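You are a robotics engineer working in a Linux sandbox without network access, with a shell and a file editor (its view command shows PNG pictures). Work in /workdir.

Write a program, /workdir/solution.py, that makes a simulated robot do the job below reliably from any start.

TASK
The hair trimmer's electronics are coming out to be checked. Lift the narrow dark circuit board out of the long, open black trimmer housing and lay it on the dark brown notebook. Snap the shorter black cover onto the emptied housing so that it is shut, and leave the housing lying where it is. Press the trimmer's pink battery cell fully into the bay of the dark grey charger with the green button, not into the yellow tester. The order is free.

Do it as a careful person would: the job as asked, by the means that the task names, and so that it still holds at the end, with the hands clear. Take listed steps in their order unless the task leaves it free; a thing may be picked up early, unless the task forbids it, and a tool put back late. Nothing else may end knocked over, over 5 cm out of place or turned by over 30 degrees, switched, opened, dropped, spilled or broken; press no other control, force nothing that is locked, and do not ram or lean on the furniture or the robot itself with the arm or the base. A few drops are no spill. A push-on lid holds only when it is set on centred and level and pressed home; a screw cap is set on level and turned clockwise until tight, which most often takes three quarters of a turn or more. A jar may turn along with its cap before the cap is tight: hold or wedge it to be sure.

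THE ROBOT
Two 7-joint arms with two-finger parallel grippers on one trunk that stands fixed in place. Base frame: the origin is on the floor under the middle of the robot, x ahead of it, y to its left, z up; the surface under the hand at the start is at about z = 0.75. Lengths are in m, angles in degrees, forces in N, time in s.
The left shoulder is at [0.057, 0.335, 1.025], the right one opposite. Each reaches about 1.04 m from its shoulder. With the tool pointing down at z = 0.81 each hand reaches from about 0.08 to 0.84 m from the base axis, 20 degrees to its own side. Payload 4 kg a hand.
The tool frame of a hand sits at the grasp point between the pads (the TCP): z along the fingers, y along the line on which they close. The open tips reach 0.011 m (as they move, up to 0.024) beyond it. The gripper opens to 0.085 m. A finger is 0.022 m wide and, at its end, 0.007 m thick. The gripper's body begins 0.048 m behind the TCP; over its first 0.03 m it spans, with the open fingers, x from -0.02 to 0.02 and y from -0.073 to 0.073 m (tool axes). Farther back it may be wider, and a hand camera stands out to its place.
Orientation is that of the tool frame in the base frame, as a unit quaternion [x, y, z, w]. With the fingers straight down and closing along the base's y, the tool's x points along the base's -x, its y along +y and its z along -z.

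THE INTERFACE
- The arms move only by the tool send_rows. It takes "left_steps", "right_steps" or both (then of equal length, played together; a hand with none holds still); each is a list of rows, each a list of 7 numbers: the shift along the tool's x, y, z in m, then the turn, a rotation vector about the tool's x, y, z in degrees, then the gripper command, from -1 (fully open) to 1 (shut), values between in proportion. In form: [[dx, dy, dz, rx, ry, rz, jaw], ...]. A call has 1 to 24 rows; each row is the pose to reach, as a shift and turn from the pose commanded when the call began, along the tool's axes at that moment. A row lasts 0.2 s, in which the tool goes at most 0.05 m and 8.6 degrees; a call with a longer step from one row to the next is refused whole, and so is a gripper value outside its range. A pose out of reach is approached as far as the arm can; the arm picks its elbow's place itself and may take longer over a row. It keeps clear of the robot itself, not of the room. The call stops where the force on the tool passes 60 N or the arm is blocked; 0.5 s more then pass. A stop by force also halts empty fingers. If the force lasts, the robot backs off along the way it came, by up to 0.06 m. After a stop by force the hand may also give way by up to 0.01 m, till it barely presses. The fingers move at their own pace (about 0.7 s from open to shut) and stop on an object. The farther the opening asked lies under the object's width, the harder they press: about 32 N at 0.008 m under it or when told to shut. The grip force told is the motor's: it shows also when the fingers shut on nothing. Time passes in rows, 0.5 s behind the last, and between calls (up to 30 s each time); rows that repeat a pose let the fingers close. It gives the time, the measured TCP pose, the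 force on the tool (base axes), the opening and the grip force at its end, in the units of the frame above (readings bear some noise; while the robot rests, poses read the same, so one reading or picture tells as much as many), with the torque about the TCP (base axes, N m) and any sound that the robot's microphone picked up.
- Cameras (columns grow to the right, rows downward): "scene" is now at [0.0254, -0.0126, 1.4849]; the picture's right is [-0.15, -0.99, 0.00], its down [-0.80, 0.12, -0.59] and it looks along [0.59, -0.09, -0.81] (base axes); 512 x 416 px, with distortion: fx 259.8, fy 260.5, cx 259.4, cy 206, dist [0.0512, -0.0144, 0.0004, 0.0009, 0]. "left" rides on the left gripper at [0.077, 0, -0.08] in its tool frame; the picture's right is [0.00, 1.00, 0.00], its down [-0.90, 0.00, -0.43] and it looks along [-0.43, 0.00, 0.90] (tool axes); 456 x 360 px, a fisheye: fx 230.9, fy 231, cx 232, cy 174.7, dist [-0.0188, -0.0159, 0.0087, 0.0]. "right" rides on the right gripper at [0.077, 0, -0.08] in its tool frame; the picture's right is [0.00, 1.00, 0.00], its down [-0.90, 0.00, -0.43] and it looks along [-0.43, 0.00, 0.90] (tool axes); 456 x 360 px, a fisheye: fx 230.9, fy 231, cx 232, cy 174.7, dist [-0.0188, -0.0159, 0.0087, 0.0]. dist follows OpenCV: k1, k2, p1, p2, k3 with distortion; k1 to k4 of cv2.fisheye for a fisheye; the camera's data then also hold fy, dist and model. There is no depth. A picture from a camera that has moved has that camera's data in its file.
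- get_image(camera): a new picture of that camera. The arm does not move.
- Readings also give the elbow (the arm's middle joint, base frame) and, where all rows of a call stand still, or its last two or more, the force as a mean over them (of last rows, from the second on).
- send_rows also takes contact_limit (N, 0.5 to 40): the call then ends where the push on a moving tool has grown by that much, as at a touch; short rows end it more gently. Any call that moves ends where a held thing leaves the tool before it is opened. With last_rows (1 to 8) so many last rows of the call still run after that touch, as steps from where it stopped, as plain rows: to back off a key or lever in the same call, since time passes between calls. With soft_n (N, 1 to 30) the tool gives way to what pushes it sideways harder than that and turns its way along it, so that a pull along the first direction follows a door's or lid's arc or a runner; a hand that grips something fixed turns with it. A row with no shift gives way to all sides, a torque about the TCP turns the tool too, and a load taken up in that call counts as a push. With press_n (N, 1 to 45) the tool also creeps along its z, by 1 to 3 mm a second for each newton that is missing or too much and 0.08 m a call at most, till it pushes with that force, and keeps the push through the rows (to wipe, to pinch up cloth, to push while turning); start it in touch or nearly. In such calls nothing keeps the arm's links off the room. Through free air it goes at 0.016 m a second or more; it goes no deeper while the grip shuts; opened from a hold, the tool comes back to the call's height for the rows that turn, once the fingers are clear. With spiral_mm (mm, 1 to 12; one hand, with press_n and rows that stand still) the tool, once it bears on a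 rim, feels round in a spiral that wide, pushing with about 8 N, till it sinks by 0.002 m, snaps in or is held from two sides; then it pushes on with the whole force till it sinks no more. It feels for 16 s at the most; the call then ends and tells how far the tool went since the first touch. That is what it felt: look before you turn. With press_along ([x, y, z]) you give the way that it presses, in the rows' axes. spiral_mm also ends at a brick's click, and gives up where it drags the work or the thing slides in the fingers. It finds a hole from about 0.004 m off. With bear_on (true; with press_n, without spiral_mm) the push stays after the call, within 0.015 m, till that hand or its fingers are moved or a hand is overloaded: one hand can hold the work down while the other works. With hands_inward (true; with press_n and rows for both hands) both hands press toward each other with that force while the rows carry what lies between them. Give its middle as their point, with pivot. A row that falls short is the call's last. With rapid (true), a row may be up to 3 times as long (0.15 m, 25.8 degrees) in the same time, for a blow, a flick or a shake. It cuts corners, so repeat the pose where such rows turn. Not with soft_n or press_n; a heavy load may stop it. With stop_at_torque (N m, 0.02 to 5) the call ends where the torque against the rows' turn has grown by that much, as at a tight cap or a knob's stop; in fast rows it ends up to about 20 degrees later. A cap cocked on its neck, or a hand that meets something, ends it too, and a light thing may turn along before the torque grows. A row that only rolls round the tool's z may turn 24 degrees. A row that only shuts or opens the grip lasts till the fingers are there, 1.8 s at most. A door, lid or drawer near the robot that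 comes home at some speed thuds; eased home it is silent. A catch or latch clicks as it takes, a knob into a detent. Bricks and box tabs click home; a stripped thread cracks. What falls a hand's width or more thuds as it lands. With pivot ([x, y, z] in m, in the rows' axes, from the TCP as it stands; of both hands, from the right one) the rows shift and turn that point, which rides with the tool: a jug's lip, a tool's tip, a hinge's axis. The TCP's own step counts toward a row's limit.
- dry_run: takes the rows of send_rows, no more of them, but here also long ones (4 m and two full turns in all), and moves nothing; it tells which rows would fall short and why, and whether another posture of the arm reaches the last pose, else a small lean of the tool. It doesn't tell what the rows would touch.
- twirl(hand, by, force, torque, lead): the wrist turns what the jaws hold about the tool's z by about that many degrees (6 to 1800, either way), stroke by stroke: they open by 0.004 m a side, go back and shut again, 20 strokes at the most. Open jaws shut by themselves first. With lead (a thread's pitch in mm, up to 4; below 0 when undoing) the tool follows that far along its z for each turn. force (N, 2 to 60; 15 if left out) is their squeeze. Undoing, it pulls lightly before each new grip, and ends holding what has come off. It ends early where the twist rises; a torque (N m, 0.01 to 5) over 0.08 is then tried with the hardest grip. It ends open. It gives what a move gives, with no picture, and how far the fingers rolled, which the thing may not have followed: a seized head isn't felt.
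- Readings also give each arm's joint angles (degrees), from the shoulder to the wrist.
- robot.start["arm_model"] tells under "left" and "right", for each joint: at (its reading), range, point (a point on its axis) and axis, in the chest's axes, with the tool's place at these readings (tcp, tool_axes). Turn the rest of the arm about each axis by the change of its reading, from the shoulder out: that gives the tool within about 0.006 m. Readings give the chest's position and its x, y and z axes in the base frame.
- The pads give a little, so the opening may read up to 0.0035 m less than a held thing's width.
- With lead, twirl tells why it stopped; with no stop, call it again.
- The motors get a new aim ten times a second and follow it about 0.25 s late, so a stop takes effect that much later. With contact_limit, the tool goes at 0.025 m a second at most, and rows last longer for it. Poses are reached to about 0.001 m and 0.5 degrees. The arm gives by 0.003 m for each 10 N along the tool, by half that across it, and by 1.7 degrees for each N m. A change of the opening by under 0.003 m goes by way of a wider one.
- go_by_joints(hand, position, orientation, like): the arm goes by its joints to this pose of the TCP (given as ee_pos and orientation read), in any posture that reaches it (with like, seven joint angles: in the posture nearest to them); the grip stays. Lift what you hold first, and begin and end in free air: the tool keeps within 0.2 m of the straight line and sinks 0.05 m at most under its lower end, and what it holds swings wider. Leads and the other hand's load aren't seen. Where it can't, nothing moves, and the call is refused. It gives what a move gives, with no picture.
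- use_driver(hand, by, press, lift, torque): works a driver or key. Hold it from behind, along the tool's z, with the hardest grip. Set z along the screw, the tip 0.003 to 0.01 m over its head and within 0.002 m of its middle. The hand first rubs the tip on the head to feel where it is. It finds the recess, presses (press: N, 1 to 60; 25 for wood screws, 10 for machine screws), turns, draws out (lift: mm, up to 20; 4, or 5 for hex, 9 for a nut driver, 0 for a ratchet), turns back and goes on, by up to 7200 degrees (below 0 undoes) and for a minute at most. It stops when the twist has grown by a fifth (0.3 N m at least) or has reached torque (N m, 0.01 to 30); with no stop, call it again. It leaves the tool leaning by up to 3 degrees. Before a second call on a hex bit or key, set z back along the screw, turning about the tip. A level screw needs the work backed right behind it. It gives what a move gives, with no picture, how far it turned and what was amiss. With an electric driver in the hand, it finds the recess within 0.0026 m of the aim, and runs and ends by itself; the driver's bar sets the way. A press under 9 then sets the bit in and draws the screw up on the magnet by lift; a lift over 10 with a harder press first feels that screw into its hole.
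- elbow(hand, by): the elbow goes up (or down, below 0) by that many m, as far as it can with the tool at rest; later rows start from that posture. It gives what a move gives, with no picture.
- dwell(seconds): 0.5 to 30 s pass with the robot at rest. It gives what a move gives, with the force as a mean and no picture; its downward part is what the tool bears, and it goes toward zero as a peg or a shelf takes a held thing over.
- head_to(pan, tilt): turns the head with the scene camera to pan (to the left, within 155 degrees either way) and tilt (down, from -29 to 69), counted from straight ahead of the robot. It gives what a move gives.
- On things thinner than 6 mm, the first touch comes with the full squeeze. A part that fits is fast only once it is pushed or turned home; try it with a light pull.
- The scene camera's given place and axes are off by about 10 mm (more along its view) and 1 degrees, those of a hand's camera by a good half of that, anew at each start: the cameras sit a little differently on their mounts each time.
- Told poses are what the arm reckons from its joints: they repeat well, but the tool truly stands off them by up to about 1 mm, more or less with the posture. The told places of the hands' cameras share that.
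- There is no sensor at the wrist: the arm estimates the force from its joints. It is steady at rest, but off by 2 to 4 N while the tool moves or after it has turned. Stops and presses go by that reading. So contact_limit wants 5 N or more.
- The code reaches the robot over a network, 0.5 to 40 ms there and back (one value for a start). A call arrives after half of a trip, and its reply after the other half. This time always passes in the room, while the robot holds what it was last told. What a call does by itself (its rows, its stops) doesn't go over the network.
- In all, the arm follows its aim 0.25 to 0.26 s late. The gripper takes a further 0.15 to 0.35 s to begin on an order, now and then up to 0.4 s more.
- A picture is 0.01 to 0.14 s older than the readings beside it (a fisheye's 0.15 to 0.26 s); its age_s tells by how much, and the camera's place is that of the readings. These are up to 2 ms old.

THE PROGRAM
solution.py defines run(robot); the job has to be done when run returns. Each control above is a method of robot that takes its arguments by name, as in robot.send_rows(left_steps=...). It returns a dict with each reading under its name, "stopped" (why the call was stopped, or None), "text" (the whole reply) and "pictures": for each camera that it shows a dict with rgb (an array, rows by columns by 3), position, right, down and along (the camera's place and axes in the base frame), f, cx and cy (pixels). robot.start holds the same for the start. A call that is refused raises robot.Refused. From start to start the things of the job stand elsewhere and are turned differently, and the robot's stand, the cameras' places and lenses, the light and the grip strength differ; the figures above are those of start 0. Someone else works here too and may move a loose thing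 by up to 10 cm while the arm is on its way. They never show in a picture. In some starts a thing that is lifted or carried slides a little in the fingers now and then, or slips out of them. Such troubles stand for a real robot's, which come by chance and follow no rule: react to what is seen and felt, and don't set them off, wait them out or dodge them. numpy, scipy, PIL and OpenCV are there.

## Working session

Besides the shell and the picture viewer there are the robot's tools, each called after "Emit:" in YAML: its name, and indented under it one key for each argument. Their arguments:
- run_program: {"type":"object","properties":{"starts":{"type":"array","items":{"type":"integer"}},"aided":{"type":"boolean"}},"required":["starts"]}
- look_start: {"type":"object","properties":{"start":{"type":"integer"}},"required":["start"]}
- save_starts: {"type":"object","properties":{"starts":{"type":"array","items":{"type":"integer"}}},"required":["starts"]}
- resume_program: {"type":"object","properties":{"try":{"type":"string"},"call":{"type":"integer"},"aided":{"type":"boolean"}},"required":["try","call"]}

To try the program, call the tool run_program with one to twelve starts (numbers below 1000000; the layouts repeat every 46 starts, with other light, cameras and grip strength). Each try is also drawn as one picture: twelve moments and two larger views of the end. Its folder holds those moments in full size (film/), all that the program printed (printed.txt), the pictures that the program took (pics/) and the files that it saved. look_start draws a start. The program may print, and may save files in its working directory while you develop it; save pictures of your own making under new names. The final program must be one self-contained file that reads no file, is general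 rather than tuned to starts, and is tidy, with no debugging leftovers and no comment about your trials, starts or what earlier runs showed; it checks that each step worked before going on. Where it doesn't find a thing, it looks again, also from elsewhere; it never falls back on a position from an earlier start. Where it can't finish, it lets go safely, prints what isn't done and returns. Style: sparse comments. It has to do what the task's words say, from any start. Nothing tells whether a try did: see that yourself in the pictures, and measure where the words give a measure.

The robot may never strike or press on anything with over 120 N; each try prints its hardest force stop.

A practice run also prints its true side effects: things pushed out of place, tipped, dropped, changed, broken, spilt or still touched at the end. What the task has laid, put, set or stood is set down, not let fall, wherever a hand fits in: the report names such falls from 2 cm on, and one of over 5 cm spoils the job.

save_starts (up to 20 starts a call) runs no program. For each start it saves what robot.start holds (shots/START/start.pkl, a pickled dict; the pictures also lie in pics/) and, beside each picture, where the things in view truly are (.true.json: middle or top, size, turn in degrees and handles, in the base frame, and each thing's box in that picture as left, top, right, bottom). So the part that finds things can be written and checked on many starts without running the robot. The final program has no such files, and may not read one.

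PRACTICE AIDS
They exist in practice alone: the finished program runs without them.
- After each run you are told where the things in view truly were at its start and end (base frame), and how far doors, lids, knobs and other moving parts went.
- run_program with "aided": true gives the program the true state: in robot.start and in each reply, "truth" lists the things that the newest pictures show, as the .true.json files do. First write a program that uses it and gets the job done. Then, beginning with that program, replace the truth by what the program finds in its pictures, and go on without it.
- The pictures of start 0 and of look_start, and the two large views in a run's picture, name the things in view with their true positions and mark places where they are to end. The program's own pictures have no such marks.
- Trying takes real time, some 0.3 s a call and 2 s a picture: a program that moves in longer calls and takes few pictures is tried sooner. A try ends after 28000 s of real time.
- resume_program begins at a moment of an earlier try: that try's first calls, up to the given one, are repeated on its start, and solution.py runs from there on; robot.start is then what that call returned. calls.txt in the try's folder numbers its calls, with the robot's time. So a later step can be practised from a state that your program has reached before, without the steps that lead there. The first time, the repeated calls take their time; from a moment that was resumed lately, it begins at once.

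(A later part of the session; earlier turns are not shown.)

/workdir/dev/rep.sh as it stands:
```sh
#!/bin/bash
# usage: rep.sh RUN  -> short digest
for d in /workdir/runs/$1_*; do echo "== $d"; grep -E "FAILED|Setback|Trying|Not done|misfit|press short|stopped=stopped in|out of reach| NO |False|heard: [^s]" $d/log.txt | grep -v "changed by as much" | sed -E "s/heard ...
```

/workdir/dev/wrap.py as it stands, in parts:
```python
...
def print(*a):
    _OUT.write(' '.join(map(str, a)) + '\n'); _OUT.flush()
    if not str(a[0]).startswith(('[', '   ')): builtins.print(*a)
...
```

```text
truly, at the end (base frame, m): circuit board middle [0.355, -0.284, 0.77], turned 65.0 degrees; dark notebook middle [0.356, -0.281, 0.755], turned 40.0 degrees; trimmer housing middle [0.421, 0.001, 0.757], turned 91.0 degrees; battery cell middle [0.637, 0.288, 0.781], turned -107.0 degrees; cell charger bay top [0.637, 0.288, 0.774], turned -106.0 degrees; contact cleaner nozzle middle [0.634, -0.366, 0.964], slid to -0.0 (shut 0.0, open 0.003); notebook cover middle [0.356, -0.281, 0.761], turned to -0.0 degrees (shut 0.0, open 178.0); contact cleaner can middle [0.634, -0.358, 0.853], turned 90.0 degrees; cell charger plug middle [0.625, 0.477, 0.806], turned 0.0 degrees; stubby screwdriver middle [0.568, -0.26, 0.766], turned 95.0 degrees; charger button middle [0.617, 0.325, 0.775], slid to -0.0 (shut 0.0, open 0.001); cell charger cord middle [0.608, 0.407, 0.757]; stiff cleaning brush middle [0.572, -0.532, 0.754], turned 93.0 degrees; cell charger middle [0.62, 0.293, 0.768], turned -106.0 degrees; clear tape roll middle [0.632, -0.298, 0.762], turned 90.0 degrees; computer mouse middle [0.635, -0.2, 0.772], turned 174.0 degrees
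truly, parts that move: contact cleaner nozzle slides from 0 (shut) to 3 (open) mm: -0 at the start, -0 to -0 on the way, -0 at the end; circuit board spring contact slides from -1 (shut) to 2 (open) mm: -0.6 at the start, -0.6 to -0.6 on the way, -0.6 at the end; charger button slides from 0 (shut) to 1 (open) mm: -0 at the start, -0 to -0 on the way, -0 at the end; cell charger spring contact slides from -1 (shut) to 2 (open) mm: -0.6 at the start, -0.6 to -0.1 on the way, -0.1 at the end; notebook cover turns from 0 (shut) to 178 (open) degrees: -0 at the start, -0 to -0 on the way, -0 at the end; trimmer power button slides from 0 (shut) to 1 (open) mm: -0 at the start, -0 to -0 on the way, -0 at the end; motor spring clip slides from -1 (shut) to 1 (open) mm: -0.6 at the start, -0.6 to -0.6 on the way, -0.6 at the end; soldering iron button slides from 0 (shut) to 1 (open) mm: -0 at the start, -0 to -0 on the way, -0 at the end
All three steps are done.

start 144: the program ran to its end; ended at 411 s after 289 calls; force stops 0; side effects: none; picture: runs/033_start144/film.png
truly, at the start (base frame, m): circuit board middle [0.42, 0.072, 0.76], turned 90.0 degrees; dark notebook middle [0.339, -0.199, 0.755], turned 107.0 degrees; trimmer housing middle [0.42, 0.051, 0.757], turned 90.0 degrees; battery cell middle [0.497, -0.01, 0.757], turned 7.0 degrees; cell charger bay top [0.675, 0.336, 0.774], turned -22.0 degrees; trimmer cover middle [0.37, 0.201, 0.758], turned 90.0 degrees; trimmer power button middle [0.369, 0.172, 0.761], slid to -0.0 (shut 0.0, open 0.001); cell charger middle [0.669, 0.32, 0.768], turned -22.0 degrees; contact cleaner nozzle middle [0.634, -0.316, 0.964], slid to -0.0 (shut 0.0, open 0.003); cell charger cord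 middle [0.604, 0.434, 0.758]; flux brush middle [0.568, -0.053, 0.754], turned -92.0 degrees; flux tin lid middle [0.634, -0.048, 0.768], turned 90.0 degrees; cell tester middle [0.725, 0.165, 0.764], turned -90.0 degrees; brass wool pot middle [0.634, 0.032, 0.766], turned 90.0 degrees; notebook cover middle [0.339, -0.199, 0.761], turned to -0.0 degrees (shut 0.0, open 178.0); computer mouse middle [0.635, -0.15, 0.772], turned 174.0 degrees
truly, at the end (base frame, m): circuit board middle [0.339, -0.203, 0.77], turned 80.0 degrees; dark notebook middle [0.339, -0.199, 0.755], turned 107.0 degrees; trimmer housing middle [0.42, 0.051, 0.757], turned 90.0 degrees; battery cell middle [0.676, 0.336, 0.781], turned -22.0 degrees; cell charger bay top [0.676, 0.336, 0.774], turned -22.0 degrees; contact cleaner nozzle middle [0.634, -0.316, 0.964], slid to -0.0 (shut 0.0, open 0.003); notebook cover middle [0.339, -0.199, 0.761], turned to -0.0 degrees (shut 0.0, open 178.0); contact cleaner can middle [0.634, -0.308, 0.853], turned 90.0 degrees; stiff cleaning brush middle [0.572, -0.482, 0.754], turned 93.0 degrees; cell charger cord middle [0.604, 0.434, 0.758]; cell charger plug middle [0.625, 0.527, 0.806], turned 0.0 degrees; stubby screwdriver middle [0.568, -0.21, 0.766], turned 95.0 degrees; clear tape roll middle [0.632, -0.248, 0.762], turned 90.0 degrees; trimmer cover middle [0.42, 0.073, 0.768], turned 91.0 degrees; cell charger middle [0.67, 0.32, 0.768], turned -22.0 degrees; thermal pad blister pack middle [0.67, -0.385, 0.756], turned 78.0 degrees
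truly, parts that move: trimmer power button slides from 0 (shut) to 1 (open) mm: -0 at the start, -0 to -0 on the way, -0 at the end; contact cleaner nozzle slides from 0 (shut) to 3 (open) mm: -0 at the start, -0 to -0 on the way, -0 at the end; notebook cover turns from 0 (shut) to 178 (open) degrees: -0 at the start, -0 to -0 on the way, -0 at the end; motor spring clip slides from -1 (shut) to 1 (open) mm: -0.6 at the start, -0.6 to -0.6 on the way, -0.6 at the end; charger button slides from 0 (shut) to 1 (open) mm: -0 at the start, -0 to -0 on the way, -0 at the end; soldering iron button slides from 0 (shut) to 1 (open) mm: -0 at the start, -0 to -0 on the way, -0 at the end; circuit board spring contact slides from -1 (shut) to 2 (open) mm: -0.6 at the start, -0.6 to -0.6 on the way, -0.6 at the end; cell charger spring contact slides from -1 (shut) to 2 (open) mm: -0.6 at the start, -0.6 to -0.1 on the way, -0.1 at the end
All three steps are done.

start 145: the program ran to its end; ended at 423 s after 295 calls; force stops 0; side effects: none; picture: runs/033_start145/film.png
truly, at the start (base frame, m): circuit board middle [0.37, -0.028, 0.76], turned 90.0 degrees; dark notebook middle [0.307, -0.333, 0.755], turned -94.0 degrees; trimmer housing middle [0.37, -0.049, 0.757], turned 90.0 degrees; battery cell middle [0.418, 0.055, 0.757], turned -162.0 degrees; cell charger bay top [0.599, 0.292, 0.776], turned 172.0 degrees; flux tin lid middle [0.584, -0.148, 0.768], turned 90.0 degrees; flux brush middle [0.518, -0.153, 0.754], turned -92.0 degrees; computer mouse middle [0.585, -0.25, 0.772], turned 174.0 degrees; contact cleaner nozzle middle [0.584, -0.416, 0.964], slid to -0.0 (shut 0.0, open 0.003); flux tin middle [0.584, -0.148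, 0.761], turned 90.0 degrees; cordless soldering iron middle [0.654, -0.1, 0.784], turned 90.0 degrees; stubby screwdriver middle [0.518, -0.31, 0.766], turned 95.0 degrees; brass wool pot middle [0.584, -0.068, 0.766], turned 90.0 degrees; contact cleaner can middle [0.584, -0.408, 0.853], turned 90.0 degrees; soldering iron stand middle [0.654, -0.128, 0.77], turned 90.0 degrees; clear tape roll middle [0.582, -0.348, 0.762], turned 90.0 degrees
truly, at the end (base frame, m): circuit board middle [0.306, -0.338, 0.77], turned 56.0 degrees; dark notebook middle [0.307, -0.334, 0.755], turned -94.0 degrees; trimmer housing middle [0.37, -0.049, 0.757], turned 91.0 degrees; battery cell middle [0.6, 0.288, 0.783], turned 171.0 degrees; cell charger bay top [0.6, 0.289, 0.777], turned 171.0 degrees; contact cleaner nozzle middle [0.584, -0.416, 0.964], slid to -0.0 (shut 0.0, open 0.003); notebook cover middle [0.307, -0.334, 0.761], turned to -0.0 degrees (shut 0.0, open 178.0); contact cleaner can middle [0.584, -0.408, 0.853], turned 90.0 degrees; cell charger plug middle [0.575, 0.427, 0.806], turned 0.0 degrees; stubby screwdriver middle [0.518, -0.31, 0.766], turned 95.0 degrees; clear tape roll middle [0.582, -0.348, 0.762], turned 90.0 degrees; cell charger middle [0.603, 0.306, 0.774], turned 171.0 degrees; computer mouse middle [0.585, -0.25, 0.772], turned 174.0 degrees; cell charger cord middle [0.616, 0.349, 0.759]; stiff cleaning brush middle [0.522, -0.582, 0.754], turned 93.0 degrees; flux brush middle [0.518, -0.153, 0.754], turned -92.0 degrees
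truly, parts that move: contact cleaner nozzle slides from 0 (shut) to 3 (open) mm: -0 at the start, -0 to -0 on the way, -0 at the end; charger button slides from 0 (shut) to 1 (open) mm: -0 at the start, -0 to -0 on the way, -0 at the end; notebook cover turns from 0 (shut) to 178 (open) degrees: -0 at the start, -0 to -0 on the way, -0 at the end; trimmer power button slides from 0 (shut) to 1 (open) mm: -0 at the start, -0 to -0 on the way, -0 at the end; circuit board spring contact slides from -1 (shut) to 2 (open) mm: -0.6 at the start, -0.6 to -0.6 on the way, -0.6 at the end; motor spring clip slides from -1 (shut) to 1 (open) mm: -0.6 at the start, -0.6 to -0.6 on the way, -0.6 at the end; circuit board button slides from 0 (shut) to 0 (open) mm: -0 at the start, -0 to -0 on the way, -0 at the end; cell charger spring contact slides from -1 (shut) to 2 (open) mm: -0.6 at the start, -0.6 to 0.3 on the way, -0.1 at the end
All three steps are done.

start 147: the program ran to its end; ended at 401 s after 285 calls; force stops 0; side effects: none; picture: runs/033_start147/film.png
truly, at the start (base frame, m): circuit board middle [0.47, 0.022, 0.76], turned 90.0 degrees; dark notebook middle [0.409, -0.304, 0.755], turned -136.0 degrees; trimmer housing middle [0.47, 0.001, 0.757], turned 90.0 degrees; battery cell middle [0.485, 0.113, 0.757], turned -115.0 degrees; cell charger bay top [0.682, 0.295, 0.774], turned -21.0 degrees; contact cleaner nozzle middle [0.684, -0.366, 0.964], slid to -0.0 (shut 0.0, open 0.003); flux brush middle [0.618, -0.103, 0.754], turned -92.0 degrees; stubby screwdriver middle [0.618, -0.26, 0.766], turned 95.0 degrees; computer mouse middle [0.685, -0.2, 0.772], turned 174.0 degrees; contact cleaner can middle [0.684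, -0.358, 0.853], turned 90.0 degrees; flux tin lid middle [0.684, -0.098, 0.768], turned 90.0 degrees; notebook cover middle [0.409, -0.304, 0.761], turned to -0.0 degrees (shut 0.0, open 178.0); flux tin middle [0.684, -0.098, 0.761], turned 90.0 degrees; trimmer cover middle [0.42, 0.151, 0.758], turned 90.0 degrees; trimmer power button middle [0.419, 0.122, 0.761], slid to -0.0 (shut 0.0, open 0.001); clear tape roll middle [0.682, -0.298, 0.762], turned 90.0 degrees
truly, at the end (base frame, m): circuit board middle [0.407, -0.308, 0.77], turned 59.0 degrees; dark notebook middle [0.409, -0.304, 0.755], turned -136.0 degrees; trimmer housing middle [0.47, 0.001, 0.757], turned 91.0 degrees; battery cell middle [0.682, 0.296, 0.781], turned -21.0 degrees; cell charger bay top [0.682, 0.296, 0.774], turned -21.0 degrees; notebook cover middle [0.409, -0.304, 0.761], turned to -0.0 degrees (shut 0.0, open 178.0); contact cleaner nozzle middle [0.684, -0.366, 0.964], slid to -0.0 (shut 0.0, open 0.003); contact cleaner can middle [0.684, -0.358, 0.853], turned 90.0 degrees; cell charger cord middle [0.635, 0.391, 0.758]; stubby screwdriver middle [0.618, -0.26, 0.766], turned 95.0 degrees; cell charger plug middle [0.675, 0.477, 0.806], turned 0.0 degrees; stiff cleaning brush middle [0.622, -0.532, 0.754], turned 93.0 degrees; cell charger middle [0.676, 0.28, 0.768], turned -21.0 degrees; clear tape roll middle [0.682, -0.298, 0.762], turned 90.0 degrees
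truly, parts that move: contact cleaner nozzle slides from 0 (shut) to 3 (open) mm: -0 at the start, -0 to -0 on the way, -0 at the end; notebook cover turns from 0 (shut) to 178 (open) degrees: -0 at the start, -0 to -0 on the way, -0 at the end; trimmer power button slides from 0 (shut) to 1 (open) mm: -0 at the start, -0 to -0 on the way, -0 at the end; motor spring clip slides from -1 (shut) to 1 (open) mm: -0.6 at the start, -0.6 to -0.6 on the way, -0.6 at the end; circuit board spring contact slides from -1 (shut) to 2 (open) mm: -0.6 at the start, -0.6 to -0.6 on the way, -0.6 at the end; charger button slides from 0 (shut) to 1 (open) mm: -0 at the start, -0 to -0 on the way, -0 at the end; soldering iron button slides from 0 (shut) to 1 (open) mm: -0 at the start, -0 to -0 on the way, -0 at the end; cell tester spring contact slides from -1 (shut) to 2 (open) mm: -0.6 at the start, -0.6 to -0.6 on the way, -0.6 at the end
All three steps are done.

start 153: the program ran to its end; ended at 385 s after 280 calls; force stops 0; side effects: none; picture: runs/033_start153/film.png
truly, at the start (base frame, m): circuit board middle [0.37, 0.022, 0.76], turned 90.0 degrees; dark notebook middle [0.356, -0.154, 0.755], turned 93.0 degrees; trimmer housing middle [0.37, 0.001, 0.757], turned 90.0 degrees; battery cell middle [0.314, -0.031, 0.757], turned -39.0 degrees; cell charger bay top [0.572, 0.225, 0.774], turned -148.0 degrees; charger button middle [0.582, 0.266, 0.775], slid to -0.0 (shut 0.0, open 0.001); cell charger spring contact middle [0.591, 0.237, 0.78], slid to -0.0006 (shut -0.001, open 0.002); flux tin lid middle [0.584, -0.098, 0.768], turned 90.0 degrees; cell charger middle [0.563, 0.239, 0.768], turned -148.0 degrees; computer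 mouse middle [0.585, -0.2, 0.772], turned 174.0 degrees; contact cleaner nozzle middle [0.584, -0.366, 0.964], slid to -0.0 (shut 0.0, open 0.003); flux brush middle [0.518, -0.103, 0.754], turned -92.0 degrees; flux tin middle [0.584, -0.098, 0.761], turned 90.0 degrees; cordless soldering iron middle [0.654, -0.05, 0.784], turned 90.0 degrees; brass wool pot middle [0.584, -0.018, 0.766], turned 90.0 degrees; cell charger cord middle [0.598, 0.372, 0.757]
truly, at the end (base frame, m): circuit board middle [0.357, -0.157, 0.77], turned 87.0 degrees; dark notebook middle [0.356, -0.154, 0.755], turned 93.0 degrees; trimmer housing middle [0.37, 0.001, 0.757], turned 92.0 degrees; battery cell middle [0.573, 0.225, 0.781], turned -147.0 degrees; cell charger bay top [0.573, 0.225, 0.774], turned -147.0 degrees; contact cleaner nozzle middle [0.584, -0.366, 0.964], slid to -0.0 (shut 0.0, open 0.003); contact cleaner can middle [0.584, -0.358, 0.853], turned 90.0 degrees; cell charger plug middle [0.575, 0.477, 0.806], turned 0.0 degrees; stubby screwdriver middle [0.518, -0.26, 0.766], turned 95.0 degrees; notebook cover middle [0.356, -0.154, 0.761], turned to -0.0 degrees (shut 0.0, open 178.0); stiff cleaning brush middle [0.522, -0.532, 0.754], turned 93.0 degrees; clear tape roll middle [0.582, -0.298, 0.762], turned 90.0 degrees; cell charger cord middle [0.598, 0.372, 0.757]; cell charger middle [0.564, 0.239, 0.768], turned -147.0 degrees; thermal pad blister pack middle [0.62, -0.435, 0.756], turned 78.0 degrees; computer mouse middle [0.585, -0.2, 0.772], turned 174.0 degrees
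truly, parts that move: charger button slides from 0 (shut) to 1 (open) mm: -0 at the start, -0 to -0 on the way, -0 at the end; cell charger spring contact slides from -1 (shut) to 2 (open) mm: -0.6 at the start, -0.6 to -0 on the way, -0.1 at the end; contact cleaner nozzle slides from 0 (shut) to 3 (open) mm: -0 at the start, -0 to -0 on the way, -0 at the end; trimmer power button slides from 0 (shut) to 1 (open) mm: -0 at the start, -0 to -0 on the way, -0 at the end; notebook cover turns from 0 (shut) to 178 (open) degrees: -0 at the start, -0 to -0 on the way, -0 at the end; circuit board spring contact slides from -1 (shut) to 2 (open) mm: -0.6 at the start, -0.6 to -0.6 on the way, -0.6 at the end; motor spring clip slides from -1 (shut) to 1 (open) mm: -0.6 at the start, -0.6 to -0.6 on the way, -0.6 at the end; soldering iron button slides from 0 (shut) to 1 (open) mm: -0 at the start, -0 to -0 on the way, -0 at the end
All three steps are done.

start 154: the program ran to its end; ended at 427 s after 302 calls; force stops 0; side effects: none; picture: runs/033_start154/film.png
truly, at the start (base frame, m): circuit board middle [0.37, 0.022, 0.76], turned 90.0 degrees; dark notebook middle [0.342, -0.371, 0.755], turned -171.0 degrees; trimmer housing middle [0.37, 0.001, 0.757], turned 90.0 degrees; battery cell middle [0.411, 0.109, 0.757], turned -177.0 degrees; cell charger bay top [0.59, 0.32, 0.774], turned -114.0 degrees; contact cleaner nozzle middle [0.584, -0.366, 0.964], slid to -0.0 (shut 0.0, open 0.003); flux brush middle [0.518, -0.103, 0.754], turned -92.0 degrees; flux tin lid middle [0.584, -0.098, 0.768], turned 90.0 degrees; trimmer cover middle [0.32, 0.151, 0.758], turned 90.0 degrees; flux tin middle [0.584, -0.098, 0.761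], turned 90.0 degrees; brass wool pot middle [0.584, -0.018, 0.766], turned 90.0 degrees; computer mouse middle [0.585, -0.2, 0.772], turned 174.0 degrees; cordless soldering iron middle [0.654, -0.05, 0.784], turned 90.0 degrees; stubby screwdriver middle [0.518, -0.26, 0.766], turned 95.0 degrees; contact cleaner can middle [0.584, -0.358, 0.853], turned 90.0 degrees; soldering iron stand middle [0.654, -0.078, 0.77], turned 90.0 degrees
truly, at the end (base frame, m): circuit board middle [0.342, -0.373, 0.77], turned 48.0 degrees; dark notebook middle [0.342, -0.371, 0.755], turned -171.0 degrees; trimmer housing middle [0.37, 0.001, 0.757], turned 90.0 degrees; battery cell middle [0.591, 0.32, 0.781], turned -114.0 degrees; cell charger bay top [0.59, 0.32, 0.774], turned -114.0 degrees; contact cleaner nozzle middle [0.584, -0.366, 0.964], slid to -0.0 (shut 0.0, open 0.003); notebook cover middle [0.342, -0.371, 0.761], turned to -0.0 degrees (shut 0.0, open 178.0); contact cleaner can middle [0.584, -0.358, 0.853], turned 90.0 degrees; cell charger plug middle [0.575, 0.477, 0.806], turned 0.0 degrees; stubby screwdriver middle [0.518, -0.26, 0.766], turned 95.0 degrees; cell charger middle [0.575, 0.327, 0.768], turned -114.0 degrees; stiff cleaning brush middle [0.522, -0.532, 0.754], turned 93.0 degrees; clear tape roll middle [0.582, -0.298, 0.762], turned 90.0 degrees; cell charger cord middle [0.61, 0.436, 0.757]; thermal pad blister pack middle [0.62, -0.435, 0.756], turned 78.0 degrees; computer mouse middle [0.585, -0.2, 0.772], turned 174.0 degrees
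truly, parts that move: contact cleaner nozzle slides from 0 (shut) to 3 (open) mm: -0 at the start, -0 to -0 on the way, -0 at the end; notebook cover turns from 0 (shut) to 178 (open) degrees: -0 at the start, -0 to -0 on the way, -0 at the end; motor spring clip slides from -1 (shut) to 1 (open) mm: -0.6 at the start, -0.6 to -0.6 on the way, -0.6 at the end; trimmer power button slides from 0 (shut) to 1 (open) mm: -0 at the start, -0 to -0 on the way, -0 at the end; soldering iron button slides from 0 (shut) to 1 (open) mm: -0 at the start, -0 to -0 on the way, -0 at the end; circuit board spring contact slides from -1 (shut) to 2 (open) mm: -0.6 at the start, -0.6 to -0.6 on the way, -0.6 at the end; charger button slides from 0 (shut) to 1 (open) mm: -0 at the start, -0 to -0 on the way, -0 at the end; cell tester spring contact slides from -1 (shut) to 2 (open) mm: -0.6 at the start, -0.6 to -0.6 on the way, -0.6 at the end
All three steps are done.

start 155: the program ran to its end; ended at 414 s after 290 calls; force stops 0; side effects: none; picture: runs/033_start155/film.png
truly, at the start (base frame, m): circuit board middle [0.37, 0.022, 0.76], turned 90.0 degrees; dark notebook middle [0.314, -0.242, 0.755], turned -9.0 degrees; trimmer housing middle [0.37, 0.001, 0.757], turned 90.0 degrees; battery cell middle [0.408, 0.325, 0.757], turned -80.0 degrees; cell charger bay top [0.623, 0.367, 0.774], turned -72.0 degrees; cell charger plug middle [0.575, 0.477, 0.806], turned 0.0 degrees; charger button middle [0.586, 0.386, 0.776], slid to -0.0 (shut 0.0, open 0.001); cell charger spring contact middle [0.616, 0.388, 0.781], slid to -0.0006 (shut -0.001, open 0.002); cell charger cord middle [0.551, 0.418, 0.756]; cell charger middle [0.607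, 0.361, 0.769], turned -72.0 degrees; flux tin lid middle [0.584, -0.098, 0.768], turned 90.0 degrees; flux tin middle [0.584, -0.098, 0.761], turned 90.0 degrees; cordless soldering iron middle [0.654, -0.05, 0.784], turned 90.0 degrees; flux brush middle [0.518, -0.103, 0.754], turned -92.0 degrees; brass wool pot middle [0.584, -0.018, 0.766], turned 90.0 degrees; computer mouse middle [0.585, -0.2, 0.772], turned 174.0 degrees
truly, at the end (base frame, m): circuit board middle [0.315, -0.246, 0.77], turned 76.0 degrees; dark notebook middle [0.314, -0.242, 0.755], turned -9.0 degrees; trimmer housing middle [0.371, 0.002, 0.757], turned 92.0 degrees; battery cell middle [0.623, 0.367, 0.781], turned -72.0 degrees; cell charger bay top [0.623, 0.367, 0.774], turned -72.0 degrees; contact cleaner nozzle middle [0.584, -0.366, 0.964], slid to -0.0 (shut 0.0, open 0.003); contact cleaner can middle [0.584, -0.358, 0.853], turned 90.0 degrees; notebook cover middle [0.314, -0.242, 0.761], turned to -0.0 degrees (shut 0.0, open 178.0); cell charger plug middle [0.575, 0.477, 0.806], turned 0.0 degrees; stubby screwdriver middle [0.518, -0.26, 0.766], turned 95.0 degrees; cell charger cord middle [0.551, 0.418, 0.757]; stiff cleaning brush middle [0.522, -0.532, 0.754], turned 93.0 degrees; clear tape roll middle [0.582, -0.298, 0.762], turned 90.0 degrees; cell charger middle [0.607, 0.362, 0.768], turned -72.0 degrees; thermal pad blister pack middle [0.62, -0.435, 0.756], turned 78.0 degrees; computer mouse middle [0.585, -0.2, 0.772], turned 174.0 degrees
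truly, parts that move: charger button slides from 0 (shut) to 1 (open) mm: -0 at the start, -0 to -0 on the way, -0 at the end; cell charger spring contact slides from -1 (shut) to 2 (open) mm: -0.6 at the start, -0.6 to 0.1 on the way, -0.1 at the end; contact cleaner nozzle slides from 0 (shut) to 3 (open) mm: -0 at the start, -0 to -0 on the way, -0 at the end; notebook cover turns from 0 (shut) to 178 (open) degrees: -0 at the start, -0 to -0 on the way, -0 at the end; trimmer power button slides from 0 (shut) to 1 (open) mm: -0 at the start, -0 to -0 on the way, -0 at the end; circuit board spring contact slides from -1 (shut) to 2 (open) mm: -0.6 at the start, -0.6 to -0.6 on the way, -0.6 at the end; motor spring clip slides from -1 (shut) to 1 (open) mm: -0.6 at the start, -0.6 to -0.6 on the way, -0.6 at the end; soldering iron button slides from 0 (shut) to 1 (open) mm: -0 at the start, -0 to -0 on the way, -0 at the end
All three steps are done.

start 156: the program ran to its end; ended at 418 s after 290 calls; force stops 0; side effects: none; picture: runs/033_start156/film.png
truly, at the start (base frame, m): circuit board middle [0.37, 0.022, 0.76], turned 90.0 degrees; dark notebook middle [0.356, -0.173, 0.755], turned 24.0 degrees; trimmer housing middle [0.37, 0.001, 0.757], turned 90.0 degrees; battery cell middle [0.231, 0.159, 0.757], turned -81.0 degrees; cell charger bay top [0.608, 0.379, 0.774], turned -9.0 degrees; contact cleaner nozzle middle [0.584, -0.366, 0.964], slid to -0.0 (shut 0.0, open 0.003); computer mouse middle [0.585, -0.2, 0.772], turned 174.0 degrees; cell charger plug middle [0.575, 0.477, 0.806], turned 0.0 degrees; contact cleaner can middle [0.584, -0.358, 0.853], turned 90.0 degrees; flux tin lid middle [0.584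, -0.098, 0.768], turned 90.0 degrees; charger button middle [0.574, 0.354, 0.775], slid to -0.0 (shut 0.0, open 0.001); stubby screwdriver middle [0.518, -0.26, 0.766], turned 95.0 degrees; flux brush middle [0.518, -0.103, 0.754], turned -92.0 degrees; flux tin middle [0.584, -0.098, 0.761], turned 90.0 degrees; cell charger cord middle [0.532, 0.417, 0.757]; cell charger middle [0.606, 0.362, 0.768], turned -9.0 degrees
truly, at the end (base frame, m): circuit board middle [0.357, -0.176, 0.77], turned 83.0 degrees; dark notebook middle [0.356, -0.173, 0.755], turned 24.0 degrees; trimmer housing middle [0.37, 0.0, 0.757], turned 90.0 degrees; battery cell middle [0.609, 0.379, 0.781], turned -8.0 degrees; cell charger bay top [0.609, 0.379, 0.774], turned -8.0 degrees; contact cleaner nozzle middle [0.584, -0.366, 0.964], slid to -0.0 (shut 0.0, open 0.003); contact cleaner can middle [0.584, -0.358, 0.853], turned 90.0 degrees; cell charger plug middle [0.575, 0.477, 0.806], turned 0.0 degrees; cell charger cord middle [0.532, 0.417, 0.757]; stubby screwdriver middle [0.518, -0.26, 0.766], turned 95.0 degrees; charger button middle [0.575, 0.355, 0.775], slid to -0.0 (shut 0.0, open 0.001); notebook cover middle [0.356, -0.173, 0.761], turned to -0.0 degrees (shut 0.0, open 178.0); stiff cleaning brush middle [0.522, -0.532, 0.754], turned 93.0 degrees; clear tape roll middle [0.582, -0.298, 0.762], turned 90.0 degrees; cell charger middle [0.606, 0.362, 0.768], turned -8.0 degrees; thermal pad blister pack middle [0.62, -0.435, 0.756], turned 78.0 degrees
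truly, parts that move: contact cleaner nozzle slides from 0 (shut) to 3 (open) mm: -0 at the start, -0 to -0 on the way, -0 at the end; charger button slides from 0 (shut) to 1 (open) mm: -0 at the start, -0 to -0 on the way, -0 at the end; notebook cover turns from 0 (shut) to 178 (open) degrees: -0 at the start, -0 to -0 on the way, -0 at the end; trimmer power button slides from 0 (shut) to 1 (open) mm: -0 at the start, -0 to -0 on the way, -0 at the end; circuit board spring contact slides from -1 (shut) to 2 (open) mm: -0.6 at the start, -0.6 to -0.6 on the way, -0.6 at the end; motor spring clip slides from -1 (shut) to 1 (open) mm: -0.6 at the start, -0.6 to -0.6 on the way, -0.6 at the end; soldering iron button slides from 0 (shut) to 1 (open) mm: -0 at the start, -0 to -0 on the way, -0 at the end; cell tester spring contact slides from -1 (shut) to 2 (open) mm: -0.6 at the start, -0.6 to -0.6 on the way, -0.6 at the end
All three steps are done.

start 157: the program ran to its end; ended at 430 s after 296 calls; force stops 0; side effects: none; picture: runs/033_start157/film.png
truly, at the start (base frame, m): circuit board middle [0.37, 0.072, 0.76], turned 90.0 degrees; dark notebook middle [0.294, -0.262, 0.755], turned 94.0 degrees; trimmer housing middle [0.37, 0.051, 0.757], turned 90.0 degrees; battery cell middle [0.379, 0.37, 0.757], turned -75.0 degrees; cell charger bay top [0.602, 0.392, 0.777], turned 177.0 degrees; cell charger plug middle [0.575, 0.527, 0.806], turned 0.0 degrees; cell charger middle [0.603, 0.409, 0.771], turned 177.0 degrees; cell charger cord middle [0.616, 0.451, 0.76]; contact cleaner nozzle middle [0.584, -0.316, 0.964], slid to -0.0 (shut 0.0, open 0.003); flux brush middle [0.518, -0.053, 0.754], turned -92.0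 degrees; flux tin lid middle [0.584, -0.048, 0.768], turned 90.0 degrees; computer mouse middle [0.585, -0.15, 0.772], turned 174.0 degrees; flux tin middle [0.584, -0.048, 0.761], turned 90.0 degrees; stubby screwdriver middle [0.518, -0.21, 0.766], turned 95.0 degrees; circuit board spring contact middle [0.367, 0.053, 0.759], slid to -0.0006 (shut -0.001, open 0.002); contact cleaner can middle [0.584, -0.308, 0.853], turned 90.0 degrees
truly, at the end (base frame, m): circuit board middle [0.294, -0.265, 0.77], turned 72.0 degrees; dark notebook middle [0.294, -0.262, 0.755], turned 94.0 degrees; trimmer housing middle [0.371, 0.051, 0.757], turned 92.0 degrees; battery cell middle [0.603, 0.389, 0.783], turned 175.0 degrees; cell charger bay top [0.603, 0.389, 0.777], turned 175.0 degrees; contact cleaner nozzle middle [0.584, -0.316, 0.964], slid to -0.0 (shut 0.0, open 0.003); contact cleaner can middle [0.584, -0.308, 0.853], turned 90.0 degrees; notebook cover middle [0.294, -0.262, 0.761], turned to -0.0 degrees (shut 0.0, open 178.0); cell charger plug middle [0.575, 0.527, 0.806], turned 0.0 degrees; stiff cleaning brush middle [0.522, -0.482, 0.754], turned 93.0 degrees; stubby screwdriver middle [0.518, -0.21, 0.766], turned 95.0 degrees; cell charger middle [0.605, 0.407, 0.773], turned 175.0 degrees; clear tape roll middle [0.582, -0.248, 0.762], turned 90.0 degrees; cell charger cord middle [0.616, 0.451, 0.76]; thermal pad blister pack middle [0.62, -0.385, 0.756], turned 78.0 degrees; green spare board middle [0.518, -0.615, 0.754], turned 94.0 degrees
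truly, parts that move: contact cleaner nozzle slides from 0 (shut) to 3 (open) mm: -0 at the start, -0 to -0 on the way, -0 at the end; circuit board spring contact slides from -1 (shut) to 2 (open) mm: -0.6 at the start, -0.6 to -0.6 on the way, -0.6 at the end; notebook cover turns from 0 (shut) to 178 (open) degrees: -0 at the start, -0 to -0 on the way, -0 at the end; trimmer power button slides from 0 (shut) to 1 (open) mm: -0 at the start, -0 to -0 on the way, -0 at the end; motor spring clip slides from -1 (shut) to 1 (open) mm: -0.6 at the start, -0.6 to -0.6 on the way, -0.6 at the end; soldering iron button slides from 0 (shut) to 1 (open) mm: -0 at the start, -0 to -0 on the way, -0 at the end; charger button slides from 0 (shut) to 1 (open) mm: -0 at the start, -0 to -0 on the way, -0 at the end; cell tester spring contact slides from -1 (shut) to 2 (open) mm: -0.6 at the start, -0.6 to -0.6 on the way, -0.6 at the end
All three steps are done.
```

```bash
cd /workdir && dev/rep.sh 033 120 14 | grep -v "press short" | sed -E 's/ r\[.*//'
```

```text
== /workdir/runs/033_start138
[9 v0]    left stopped=None ['left hand out of reach, approached as far as the arm can: row 4 (row 4: joint 1 at its end
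[10 v0]    left stopped=None ['left hand out of reach, approached as far as the arm can: row 1 (row 1: joint 1 at its en
[11 v0]    left stopped=None ['left hand out of reach, approached as far as the arm can: row 1 (row 1: joint 1 at its en
[11 v0] confirm housing False from (378.0 2.4 747.7) y90.7 t0.0 ->  [1.0, 0.85, 0.69]
[15 v1]    left stopped=None ['left hand out of reach, approached as far as the arm can: row 9 (row 9: joint 1 at its en
[16 v1]    left stopped=None ['left hand out of reach, approached as far as the arm can: row 1 (row 1: joint 1 at its en
[17 v1]    left stopped=None ['left hand out of reach, approached as far as the arm can: row 1 (row 1: joint 1 at its en
[22 v2]    left stopped=None ['left hand out of reach, approached as far as the arm can: row 1 (row 1: joint 1 at its en
[26 v3]    left stopped=None ['left hand out of reach, approached as far as the arm can: row 1 (row 1: joint 1 at its en
[27 v3]    left stopped=None ['left hand out of reach, approached as far as the arm can: row 1 (row 1: joint 1 at its en
[28 v3]    left stopped=None ['left hand out of reach, approached as far as the arm can: row 1 (row 1: joint 1 at its en
[28 v3] confirm housing False from (373.5 -50.8 747.9) y85.6 t0.0 ->  [0.58, 0.58, 0.5]
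[28 v3] calibrate FAILED the housing is not to be seen
Setback: the housing is not to be seen.
== /workdir/runs/033_start139
   misfit cell 0.1 0.1 (-0.1 0.0 0.1)
   misfit cover 1.2 2.7 (-1.1 -0.9 2.5)
   misfit cover 1.3 1.6 (-1.3 -1.1 1.5)
== /workdir/runs/033_start140
   misfit cell 0.9 0.2 (0.0 -0.8 -0.1)
   misfit cover 1.0 0.9 (0.1 0.6 0.8)
== /workdir/runs/033_start142
   misfit cell 0.3 0.5 (-0.1 0.2 0.5)
   misfit cover 0.8 1.3 (-0.2 -0.6 0.8)
== /workdir/runs/033_start144
   misfit cell 0.2 0.0 (0.1 -0.1 0.0)
   misfit cover 0.9 1.9 (0.8 0.4 1.6)
== /workdir/runs/033_start145
   misfit cell 0.8 1.0 (-0.2 -0.8 1.0)
   misfit cover 0.4 1.1 (0.0 -0.2 0.9)
== /workdir/runs/033_start147
   misfit cell 0.8 0.3 (-0.0 -0.7 0.3)
   misfit cover 0.2 1.5 (0.2 -0.1 1.3)
== /workdir/runs/033_start153
   misfit cell 0.1 1.7 (-0.1 -0.1 1.6)
   misfit cover 0.9 1.1 (-0.3 0.4 1.0)
== /workdir/runs/033_start154
   misfit cell 0.4 0.3 (0.1 0.4 0.2)
   misfit cover 0.7 1.3 (0.6 0.1 1.2)
== /workdir/runs/033_start155
   misfit cell 0.6 0.5 (-0.2 -0.5 0.4)
   misfit cover 0.9 1.2 (0.3 0.5 1.0)
== /workdir/runs/033_start156
   misfit cell 0.7 1.0 (-0.2 -0.7 1.0)
   misfit cover 0.5 1.7 (-0.4 0.2 1.5)
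== /workdir/runs/033_start157
   misfit cell 0.8 0.4 (-0.0 -0.7 0.3)
   misfit cover 0.7 1.9 (0.3 -0.1 1.8)
```

```bash
cd /workdir && head -c 2500 runs/033_start138/calls.txt; echo; sed -E 's/left hand out of reach, approached as far as the arm can: //' runs/033_start138/log.txt | cut -c1-260 | head -8;  sed -E 's/left hand out of reach, approached as far as the arm can: //' runs/033_start138/log.txt | grep -n -A14 "Not done\|board slipped out of the fingers\.$" | cut -c1-200 | head -5; ls runs/033_start138; python - <<'E'
import pickle,glob
s=pickle.load(open('shots/0/start.pkl','rb'))
for j in s['arm_model']['left']['joints'] if 'joints' in s['arm_model']['left'] else [s['arm_model']['left']]: print(j)
print({k:v for k,v in s['arm_model']['left'].items() if k!='joints'})
E
```

```text
1 0.9 s send_rows
2 3.5 s send_rows
3 5.0 s send_rows
4 5.9 s send_rows
5 6.6 s send_rows
6 6.6 s get_image
7 8.8 s send_rows
8 9.6 s send_rows
9 10.3 s send_rows
10 13.0 s send_rows
11 13.7 s send_rows
12 13.7 s get_image
13 16.9 s send_rows
14 17.6 s send_rows
15 18.3 s send_rows
16 21.2 s send_rows
17 21.9 s send_rows
18 22.0 s get_image
19 25.8 s send_rows
20 26.5 s send_rows
21 27.6 s send_rows
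22 28.4 s send_rows
23 28.4 s get_image
24 29.9 s send_rows
25 30.6 s send_rows
26 31.3 s send_rows
27 32.2 s send_rows
28 35.7 s send_rows
29 36.5 s send_rows
30 37.2 s send_rows
31 38.9 s send_rows
32 39.6 s send_rows
33 39.6 s get_image
34 42.4 s send_rows
35 43.1 s send_rows
36 43.1 s get_image
37 46.2 s send_rows
38 46.9 s send_rows
39 47.6 s send_rows
40 50.5 s send_rows
41 51.2 s send_rows
42 51.2 s get_image
43 54.9 s send_rows
44 55.8 s send_rows
45 55.8 s get_image
46 57.2 s send_rows
47 57.9 s send_rows
48 58.6 s send_rows
49 59.5 s send_rows
50 63.6 s send_rows
51 64.3 s send_rows
52 65.0 s send_rows
53 70.0 s send_rows
54 70.8 s send_rows
55 70.8 s get_image
56 73.6 s send_rows
57 74.3 s send_rows
58 74.3 s get_image
59 77.6 s send_rows
60 78.3 s send_rows
61 79.0 s send_rows
62 82.1 s send_rows
63 82.8 s send_rows
64 82.8 s get_image
65 86.6 s send_rows
66 87.3 s send_rows
67 87.3 s get_image
68 88.7 s send_rows
69 89.4 s send_rows
70 90.1 s send_rows
71 91.1 s send_rows
72 95.2 s send_rows
73 95.9 s send_rows
74 96.6 s send_rows
75 104.7 s send_rows
76 105.4 s send_rows
77 105.4 s get_image
78 108.2 s send_rows
79 109.0 s send_rows
80 109.0 s get_image
81 111.9 s send_rows
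82 112.6 s send_rows
83 113.3 s send_rows
84 116.2 s send_rows
85 116.9 s send_rows
86 116.9 s get_image
87 120.8 s send_rows
88 121.7 s send_rows
89 121.7 s get_image
90 123.4 s send_rows
91 124.2 s send_rows
92 124.9 s send_rows
93 125.9 s send_rows
94 130.0 s send_rows
95 130.7 s send_rows
96 131.4 s send_rows
97 142.9 s send_rows
98 143.6 s send_rows
99 143.6 s get_image
100 146.4 s send_rows
101 147.1 s send_rows
102 147.1 s get_image
103 150.3 s send_rows
104 151.0 s send_rows
105 151.8 s send_rows
106 154.7 s send_rows
107 155.4 s send_rows
108 155.4 s get_image
109 159.1 s send_rows
110 160.6 s send_rows
111 160.6 s get_image
112 162.8 s send_rows
113 163.6 s send_rows
114 164.3 s send_rows
115 165.2 s send_rows
116 169.1 s send_rows
117 169.8 s send_rows
118 170.6 s send_rows
119 185.2 s send_rows
120 185.9 s send_rows
121 185.9 s get_image
122 188.8 s send_rows
123 18
[9 v0]    left stopped=None ['row 4 (row 4: joint 1 at its end (1 is at the shoulder); short by 0.004 m and 0.0 degrees)'] at (410.0 32.7 1040.2) y-7.0 t0.3 j7 108.4
[10 v0]    left stopped=None ['row 1 (row 1: joint 1 at its end (1 is at the shoulder); short by 0.018 m and 2.0 degrees)'] at (411.1 32.5 1040.2) y-7.0 t0.4 j7 110.5
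[11 v0]    left stopped=None ['row 1 (row 1: joint 1 at its end (1 is at the shoulder); short by 0.018 m and 2.0 degrees)'] at (411.8 31.1 1040.2) y-7.0 t0.5 j7 109.4
[11 v0] confirm housing False from (378.0 2.4 747.7) y90.7 t0.0 ->  [1.0, 0.85, 0.69]
[15 v1]    left stopped=None ['row 9 (row 9: joint 1 at its end (1 is at the shoulder); short by 0.012 m and 1.0 degrees)'] at (444.3 39.5 1040.8) y-2.7 t0.5 j7 109.1
[16 v1]    left stopped=None ['row 1 (row 1: joint 1 at its end (1 is at the shoulder); short by 0.028 m and 3.0 degrees)'] at (444.0 39.3 1040.8) y-2.7 t0.5 j7 109.0
[17 v1]    left stopped=None ['row 1 (row 1: joint 1 at its end (1 is at the shoulder); short by 0.028 m and 3.0 degrees)'] at (443.8 38.0 1040.9) y-2.7 t0.5 j7 108.9
[22 v2]    left stopped=None ['row 1 (row 1: joint 1 at its end (1 is at the shoulder); short by 0.004 m and 1.0 degrees)'] at (558.5 84.1 1040.9) y7.7 t0.4 j7 115.8
89:Setback: the board slipped out of the fingers.
90-[211 v37] confirm notebook True from (390.2 -352.1 750.4) y134.7 t0.0 -> (390.3 -352.1 750.3) y134.7 t0.0 [1.0, 1.0, 1.0]
91-[220 v39] confirm board True from (376.0 -85.9 752.0) y0.0 t0.0 -> (369.5 -8.6 755.5) y93.0 t4.6 [0.82, 0.37, 0.29]
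92-[232 v41]    settle board (369.3 -8.3 756.7) y92.1 t7.7 m[0.97, 0.93] sh0.23
93-[237 v42]    settle board (369.2 -8.0 757.0) y92.1 t9.1 m[0.96, 0.93, 0.77] sh0.69
calls.txt
film
film.png
log.pkl
log.txt
pics
printed.txt
solution.py
{'at': [-30.63, 33.23, -57.49, 83.52, 28.16, 78.54, 151.8], 'range': [[-175.0, 175.0], [-126.0, 126.0], [-175.0, 175.0], [2.0, 145.0], [-175.0, 175.0], [-117.0, 117.0], [-175.0, 175.0]], 'point': [[0.06, 0.33, -0.1284], [0.0573, 0.3346, 0.0], [0.1532, 0.3989, 0.176], [0.2503, 0.4524, 0.3549], [0.4284, 0.3508, 0.3165], [0.5199, 0.3018, 0.2955], [0.5199, 0.3016, 0.128]], 'axis': [[0.0, 0.0, -1.0], [-0.5095, 0.8605, 0.0], [0.4716, 0.2792, 0.8364], [0.3331, 0.8219, -0.4622], [0.8645, -0.4619, -0.1983], [0.4713, 0.882, 0.0004], [0.0006, 0.0002, -1.0]], 'slides': [False, False, False, False, False, False, False], 'tcp': [0.52, 0.3017, -0.014], 'tool_axes': [[-1.0, -0.0013, -0.0006], [-0.0013, 1.0, 0.0002], [0.0006, 0.0002, -1.0]]}
{'at': [-30.63, 33.23, -57.49, 83.52, 28.16, 78.54, 151.8], 'range': [[-175.0, 175.0], [-126.0, 126.0], [-175.0, 175.0], [2.0, 145.0], [-175.0, 175.0], [-117.0, 117.0], [-175.0, 175.0]], 'point': [[0.06, 0.33, -0.1284], [0.0573, 0.3346, 0.0], [0.1532, 0.3989, 0.176], [0.2503, 0.4524, 0.3549], [0.4284, 0.3508, 0.3165], [0.5199, 0.3018, 0.2955], [0.5199, 0.3016, 0.128]], 'axis': [[0.0, 0.0, -1.0], [-0.5095, 0.8605, 0.0], [0.4716, 0.2792, 0.8364], [0.3331, 0.8219, -0.4622], [0.8645, -0.4619, -0.1983], [0.4713, 0.882, 0.0004], [0.0006, 0.0002, -1.0]], 'slides': [False, False, False, False, False, False, False], 'tcp': [0.52, 0.3017, -0.014], 'tool_axes': [[-1.0, -0.0013, -0.0006], [-0.0013, 1.0, 0.0002], [0.0006, 0.0002, -1.0]]}
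```

Emit:
look_start:
  start: 138

```text
time: 0.0
left_ee_pos: [0.4741, 0.2658, 1.0527]
left_orientation: [0.001, 1.0, -0.001, 0.0]
left_force: [0.0, 0.0, 0.0]
left_ft_torque: [0.0, 0.0, 0.0]
left_grip_width: 0.0851
left_grip_force: 0.1
left_joint angles: [138.6, -45.9, 82.2, 88.7, 45.7, 96.4, 126.9]
left_elbow: [0.2911, 0.5191, 1.3221]
right_ee_pos: [0.5291, -0.1243, 1.0227]
right_orientation: [0.0, 1.0, 0.0, 0.0]
right_force: [0.0, 0.0, 0.0]
right_ft_torque: [0.0, 0.0, 0.0]
right_grip_width: 0.0851
right_grip_force: 0.2
right_joint angles: [3.4, 33.6, -36.9, 71.2, 19.6, 81.3, 141.5]
right_elbow: [0.2889, -0.323, 1.3772]
chest position: [-0.0, -0.0001, 1.0247]
chest axes: [[1.0, 0.0, 0.0], [0.0, 1.0, 0.0], [0.0, 0.0, 1.0]]
head pan, tilt: [-0.5, 51.8]
pictures: runs/034_start138/pics/000_scene.png, runs/034_start138/pics/000_right.png, runs/034_start138/pics/000_left.png
```

```bash
cd /workdir && python - <<'E'
import pickle,glob,numpy as np
A={'left':[],'right':[]}
for f in sorted(glob.glob('shots/*/start.pkl'),key=lambda f:int(f.split('/')[1])):
    s=pickle.load(open(f,'rb'))
    for h in A:
        j=np.array(s[h+'_joint angles']); A[h].append([*j,*s[h+'_ee_pos']])
        if j[1]<15 or j[5]<40 or abs(j[0])>60 or abs(j[2])>100 or abs(j[4])>70: print(f.split('/')[1],h,j,s[h+'_ee_pos'],s[h+'_elbow'])
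for h in A: print(h,np.percentile(A[h],[0,10,50,90,100],axis=0).round(2))
E
```

```text
4 left [-19.9  13.6 -30.5  87.6   7.   80.7 169. ] [0.4514, 0.3026, 1.0746] [0.1481, 0.3691, 1.434]
7 left [ -2.8  12.  -29.4  89.6   6.   79.7 152.8] [0.4176, 0.1934, 1.0729] [0.1442, 0.3399, 1.4371]
9 left [133.9 -48.5  80.8  96.3  47.7  92.7 125.3] [0.4608, 0.288, 1.0183] [0.2829, 0.5469, 1.3081]
22 left [  1.4  11.3 -23.9  88.3   4.5  81.5 154.4] [0.4167, 0.1944, 1.0817] [0.14, 0.3339, 1.438]
30 left [-21.6  14.9 -32.9  91.8   8.3  75.8 167.6] [0.4512, 0.303, 1.0463] [0.1552, 0.3751, 1.4319]
39 left [   0.4    5.1   27.5  110.5   -2.5   65.1 -151.9] [0.3544, 0.464, 1.0011] [0.1001, 0.3358, 1.4441]
45 left [-11.1  11.1 -37.   89.    6.8  82.1 153.5] [0.4114, 0.2078, 1.0864] [0.135, 0.3509, 1.438]
46 left [138.9 -44.9  81.8  86.8  45.1  98.  127.7] [0.4744, 0.2657, 1.0663] [0.287, 0.514, 1.327]
48 left [ -4.7  13.5 -34.3  85.6   7.6  83.2 150.2] [0.4218, 0.1833, 1.0895] [0.1538, 0.3441, 1.435]
54 left [-20.7  14.2 -30.9  92.1   7.5  75.9 168.7] [0.4484, 0.3057, 1.0475] [0.151, 0.3712, 1.433]
left [[-4.7000e+01 -4.8500e+01 -8.0000e+01  7.5100e+01 -3.5600e+01  6.5100e+01
  -1.6290e+02  3.5000e-01  1.4000e-01  9.9000e-01]
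 [-3.5460e+01  1.3530e+01 -6.7330e+01  8.0730e+01 -1.7040e+01  7.0920e+01
  -1.5145e+02  4.3000e-01  1.9000e-01  9.9000e-01]
 [-1.2300e+01  2.5500e+01 -3.9300e+01  8.6050e+01  1.6650e+01  7.9450e+01
   1.4830e+02  4.8000e-01  2.7000e-01  1.0300e+00]
 [ 2.8990e+01  3.2980e+01  6.1120e+01  9.2010e+01  3.0980e+01  8.3880e+01
   1.5686e+02  5.2000e-01  3.8000e-01  1.0800e+00]
 [ 1.3890e+02  4.2500e+01  8.1800e+01  1.1050e+02  4.7700e+01  9.8000e+01
   1.6900e+02  5.5000e-01  5.4000e-01  1.0900e+00]]
right [[-3.1600e+01  1.5900e+01 -7.0900e+01  6.7800e+01 -3.0000e-01  7.2400e+01
   1.3150e+02  3.7000e-01 -2.5000e-01  9.9000e-01]
 [-2.2820e+01  1.8590e+01 -6.1850e+01  7.2290e+01  4.3500e+00  7.6190e+01
   1.3718e+02  3.9000e-01 -2.3000e-01  1.0000e+00]
 [ 2.4500e+00  3.0250e+01 -3.6700e+01  7.8700e+01  1.8550e+01  8.0900e+01
   1.4135e+02  4.9000e-01 -1.3000e-01  1.0400e+00]
 [ 2.9880e+01  3.4600e+01 -1.3200e+01  8.4370e+01  2.7500e+01  8.5210e+01
   1.4397e+02  5.3000e-01 -5.0000e-02  1.0800e+00]
 [ 4.8200e+01  3.6100e+01  9.0000e-01  8.8300e+01  3.1300e+01  8.7500e+01
   1.4640e+02  5.4000e-01  3.0000e-02  1.0900e+00]]
```

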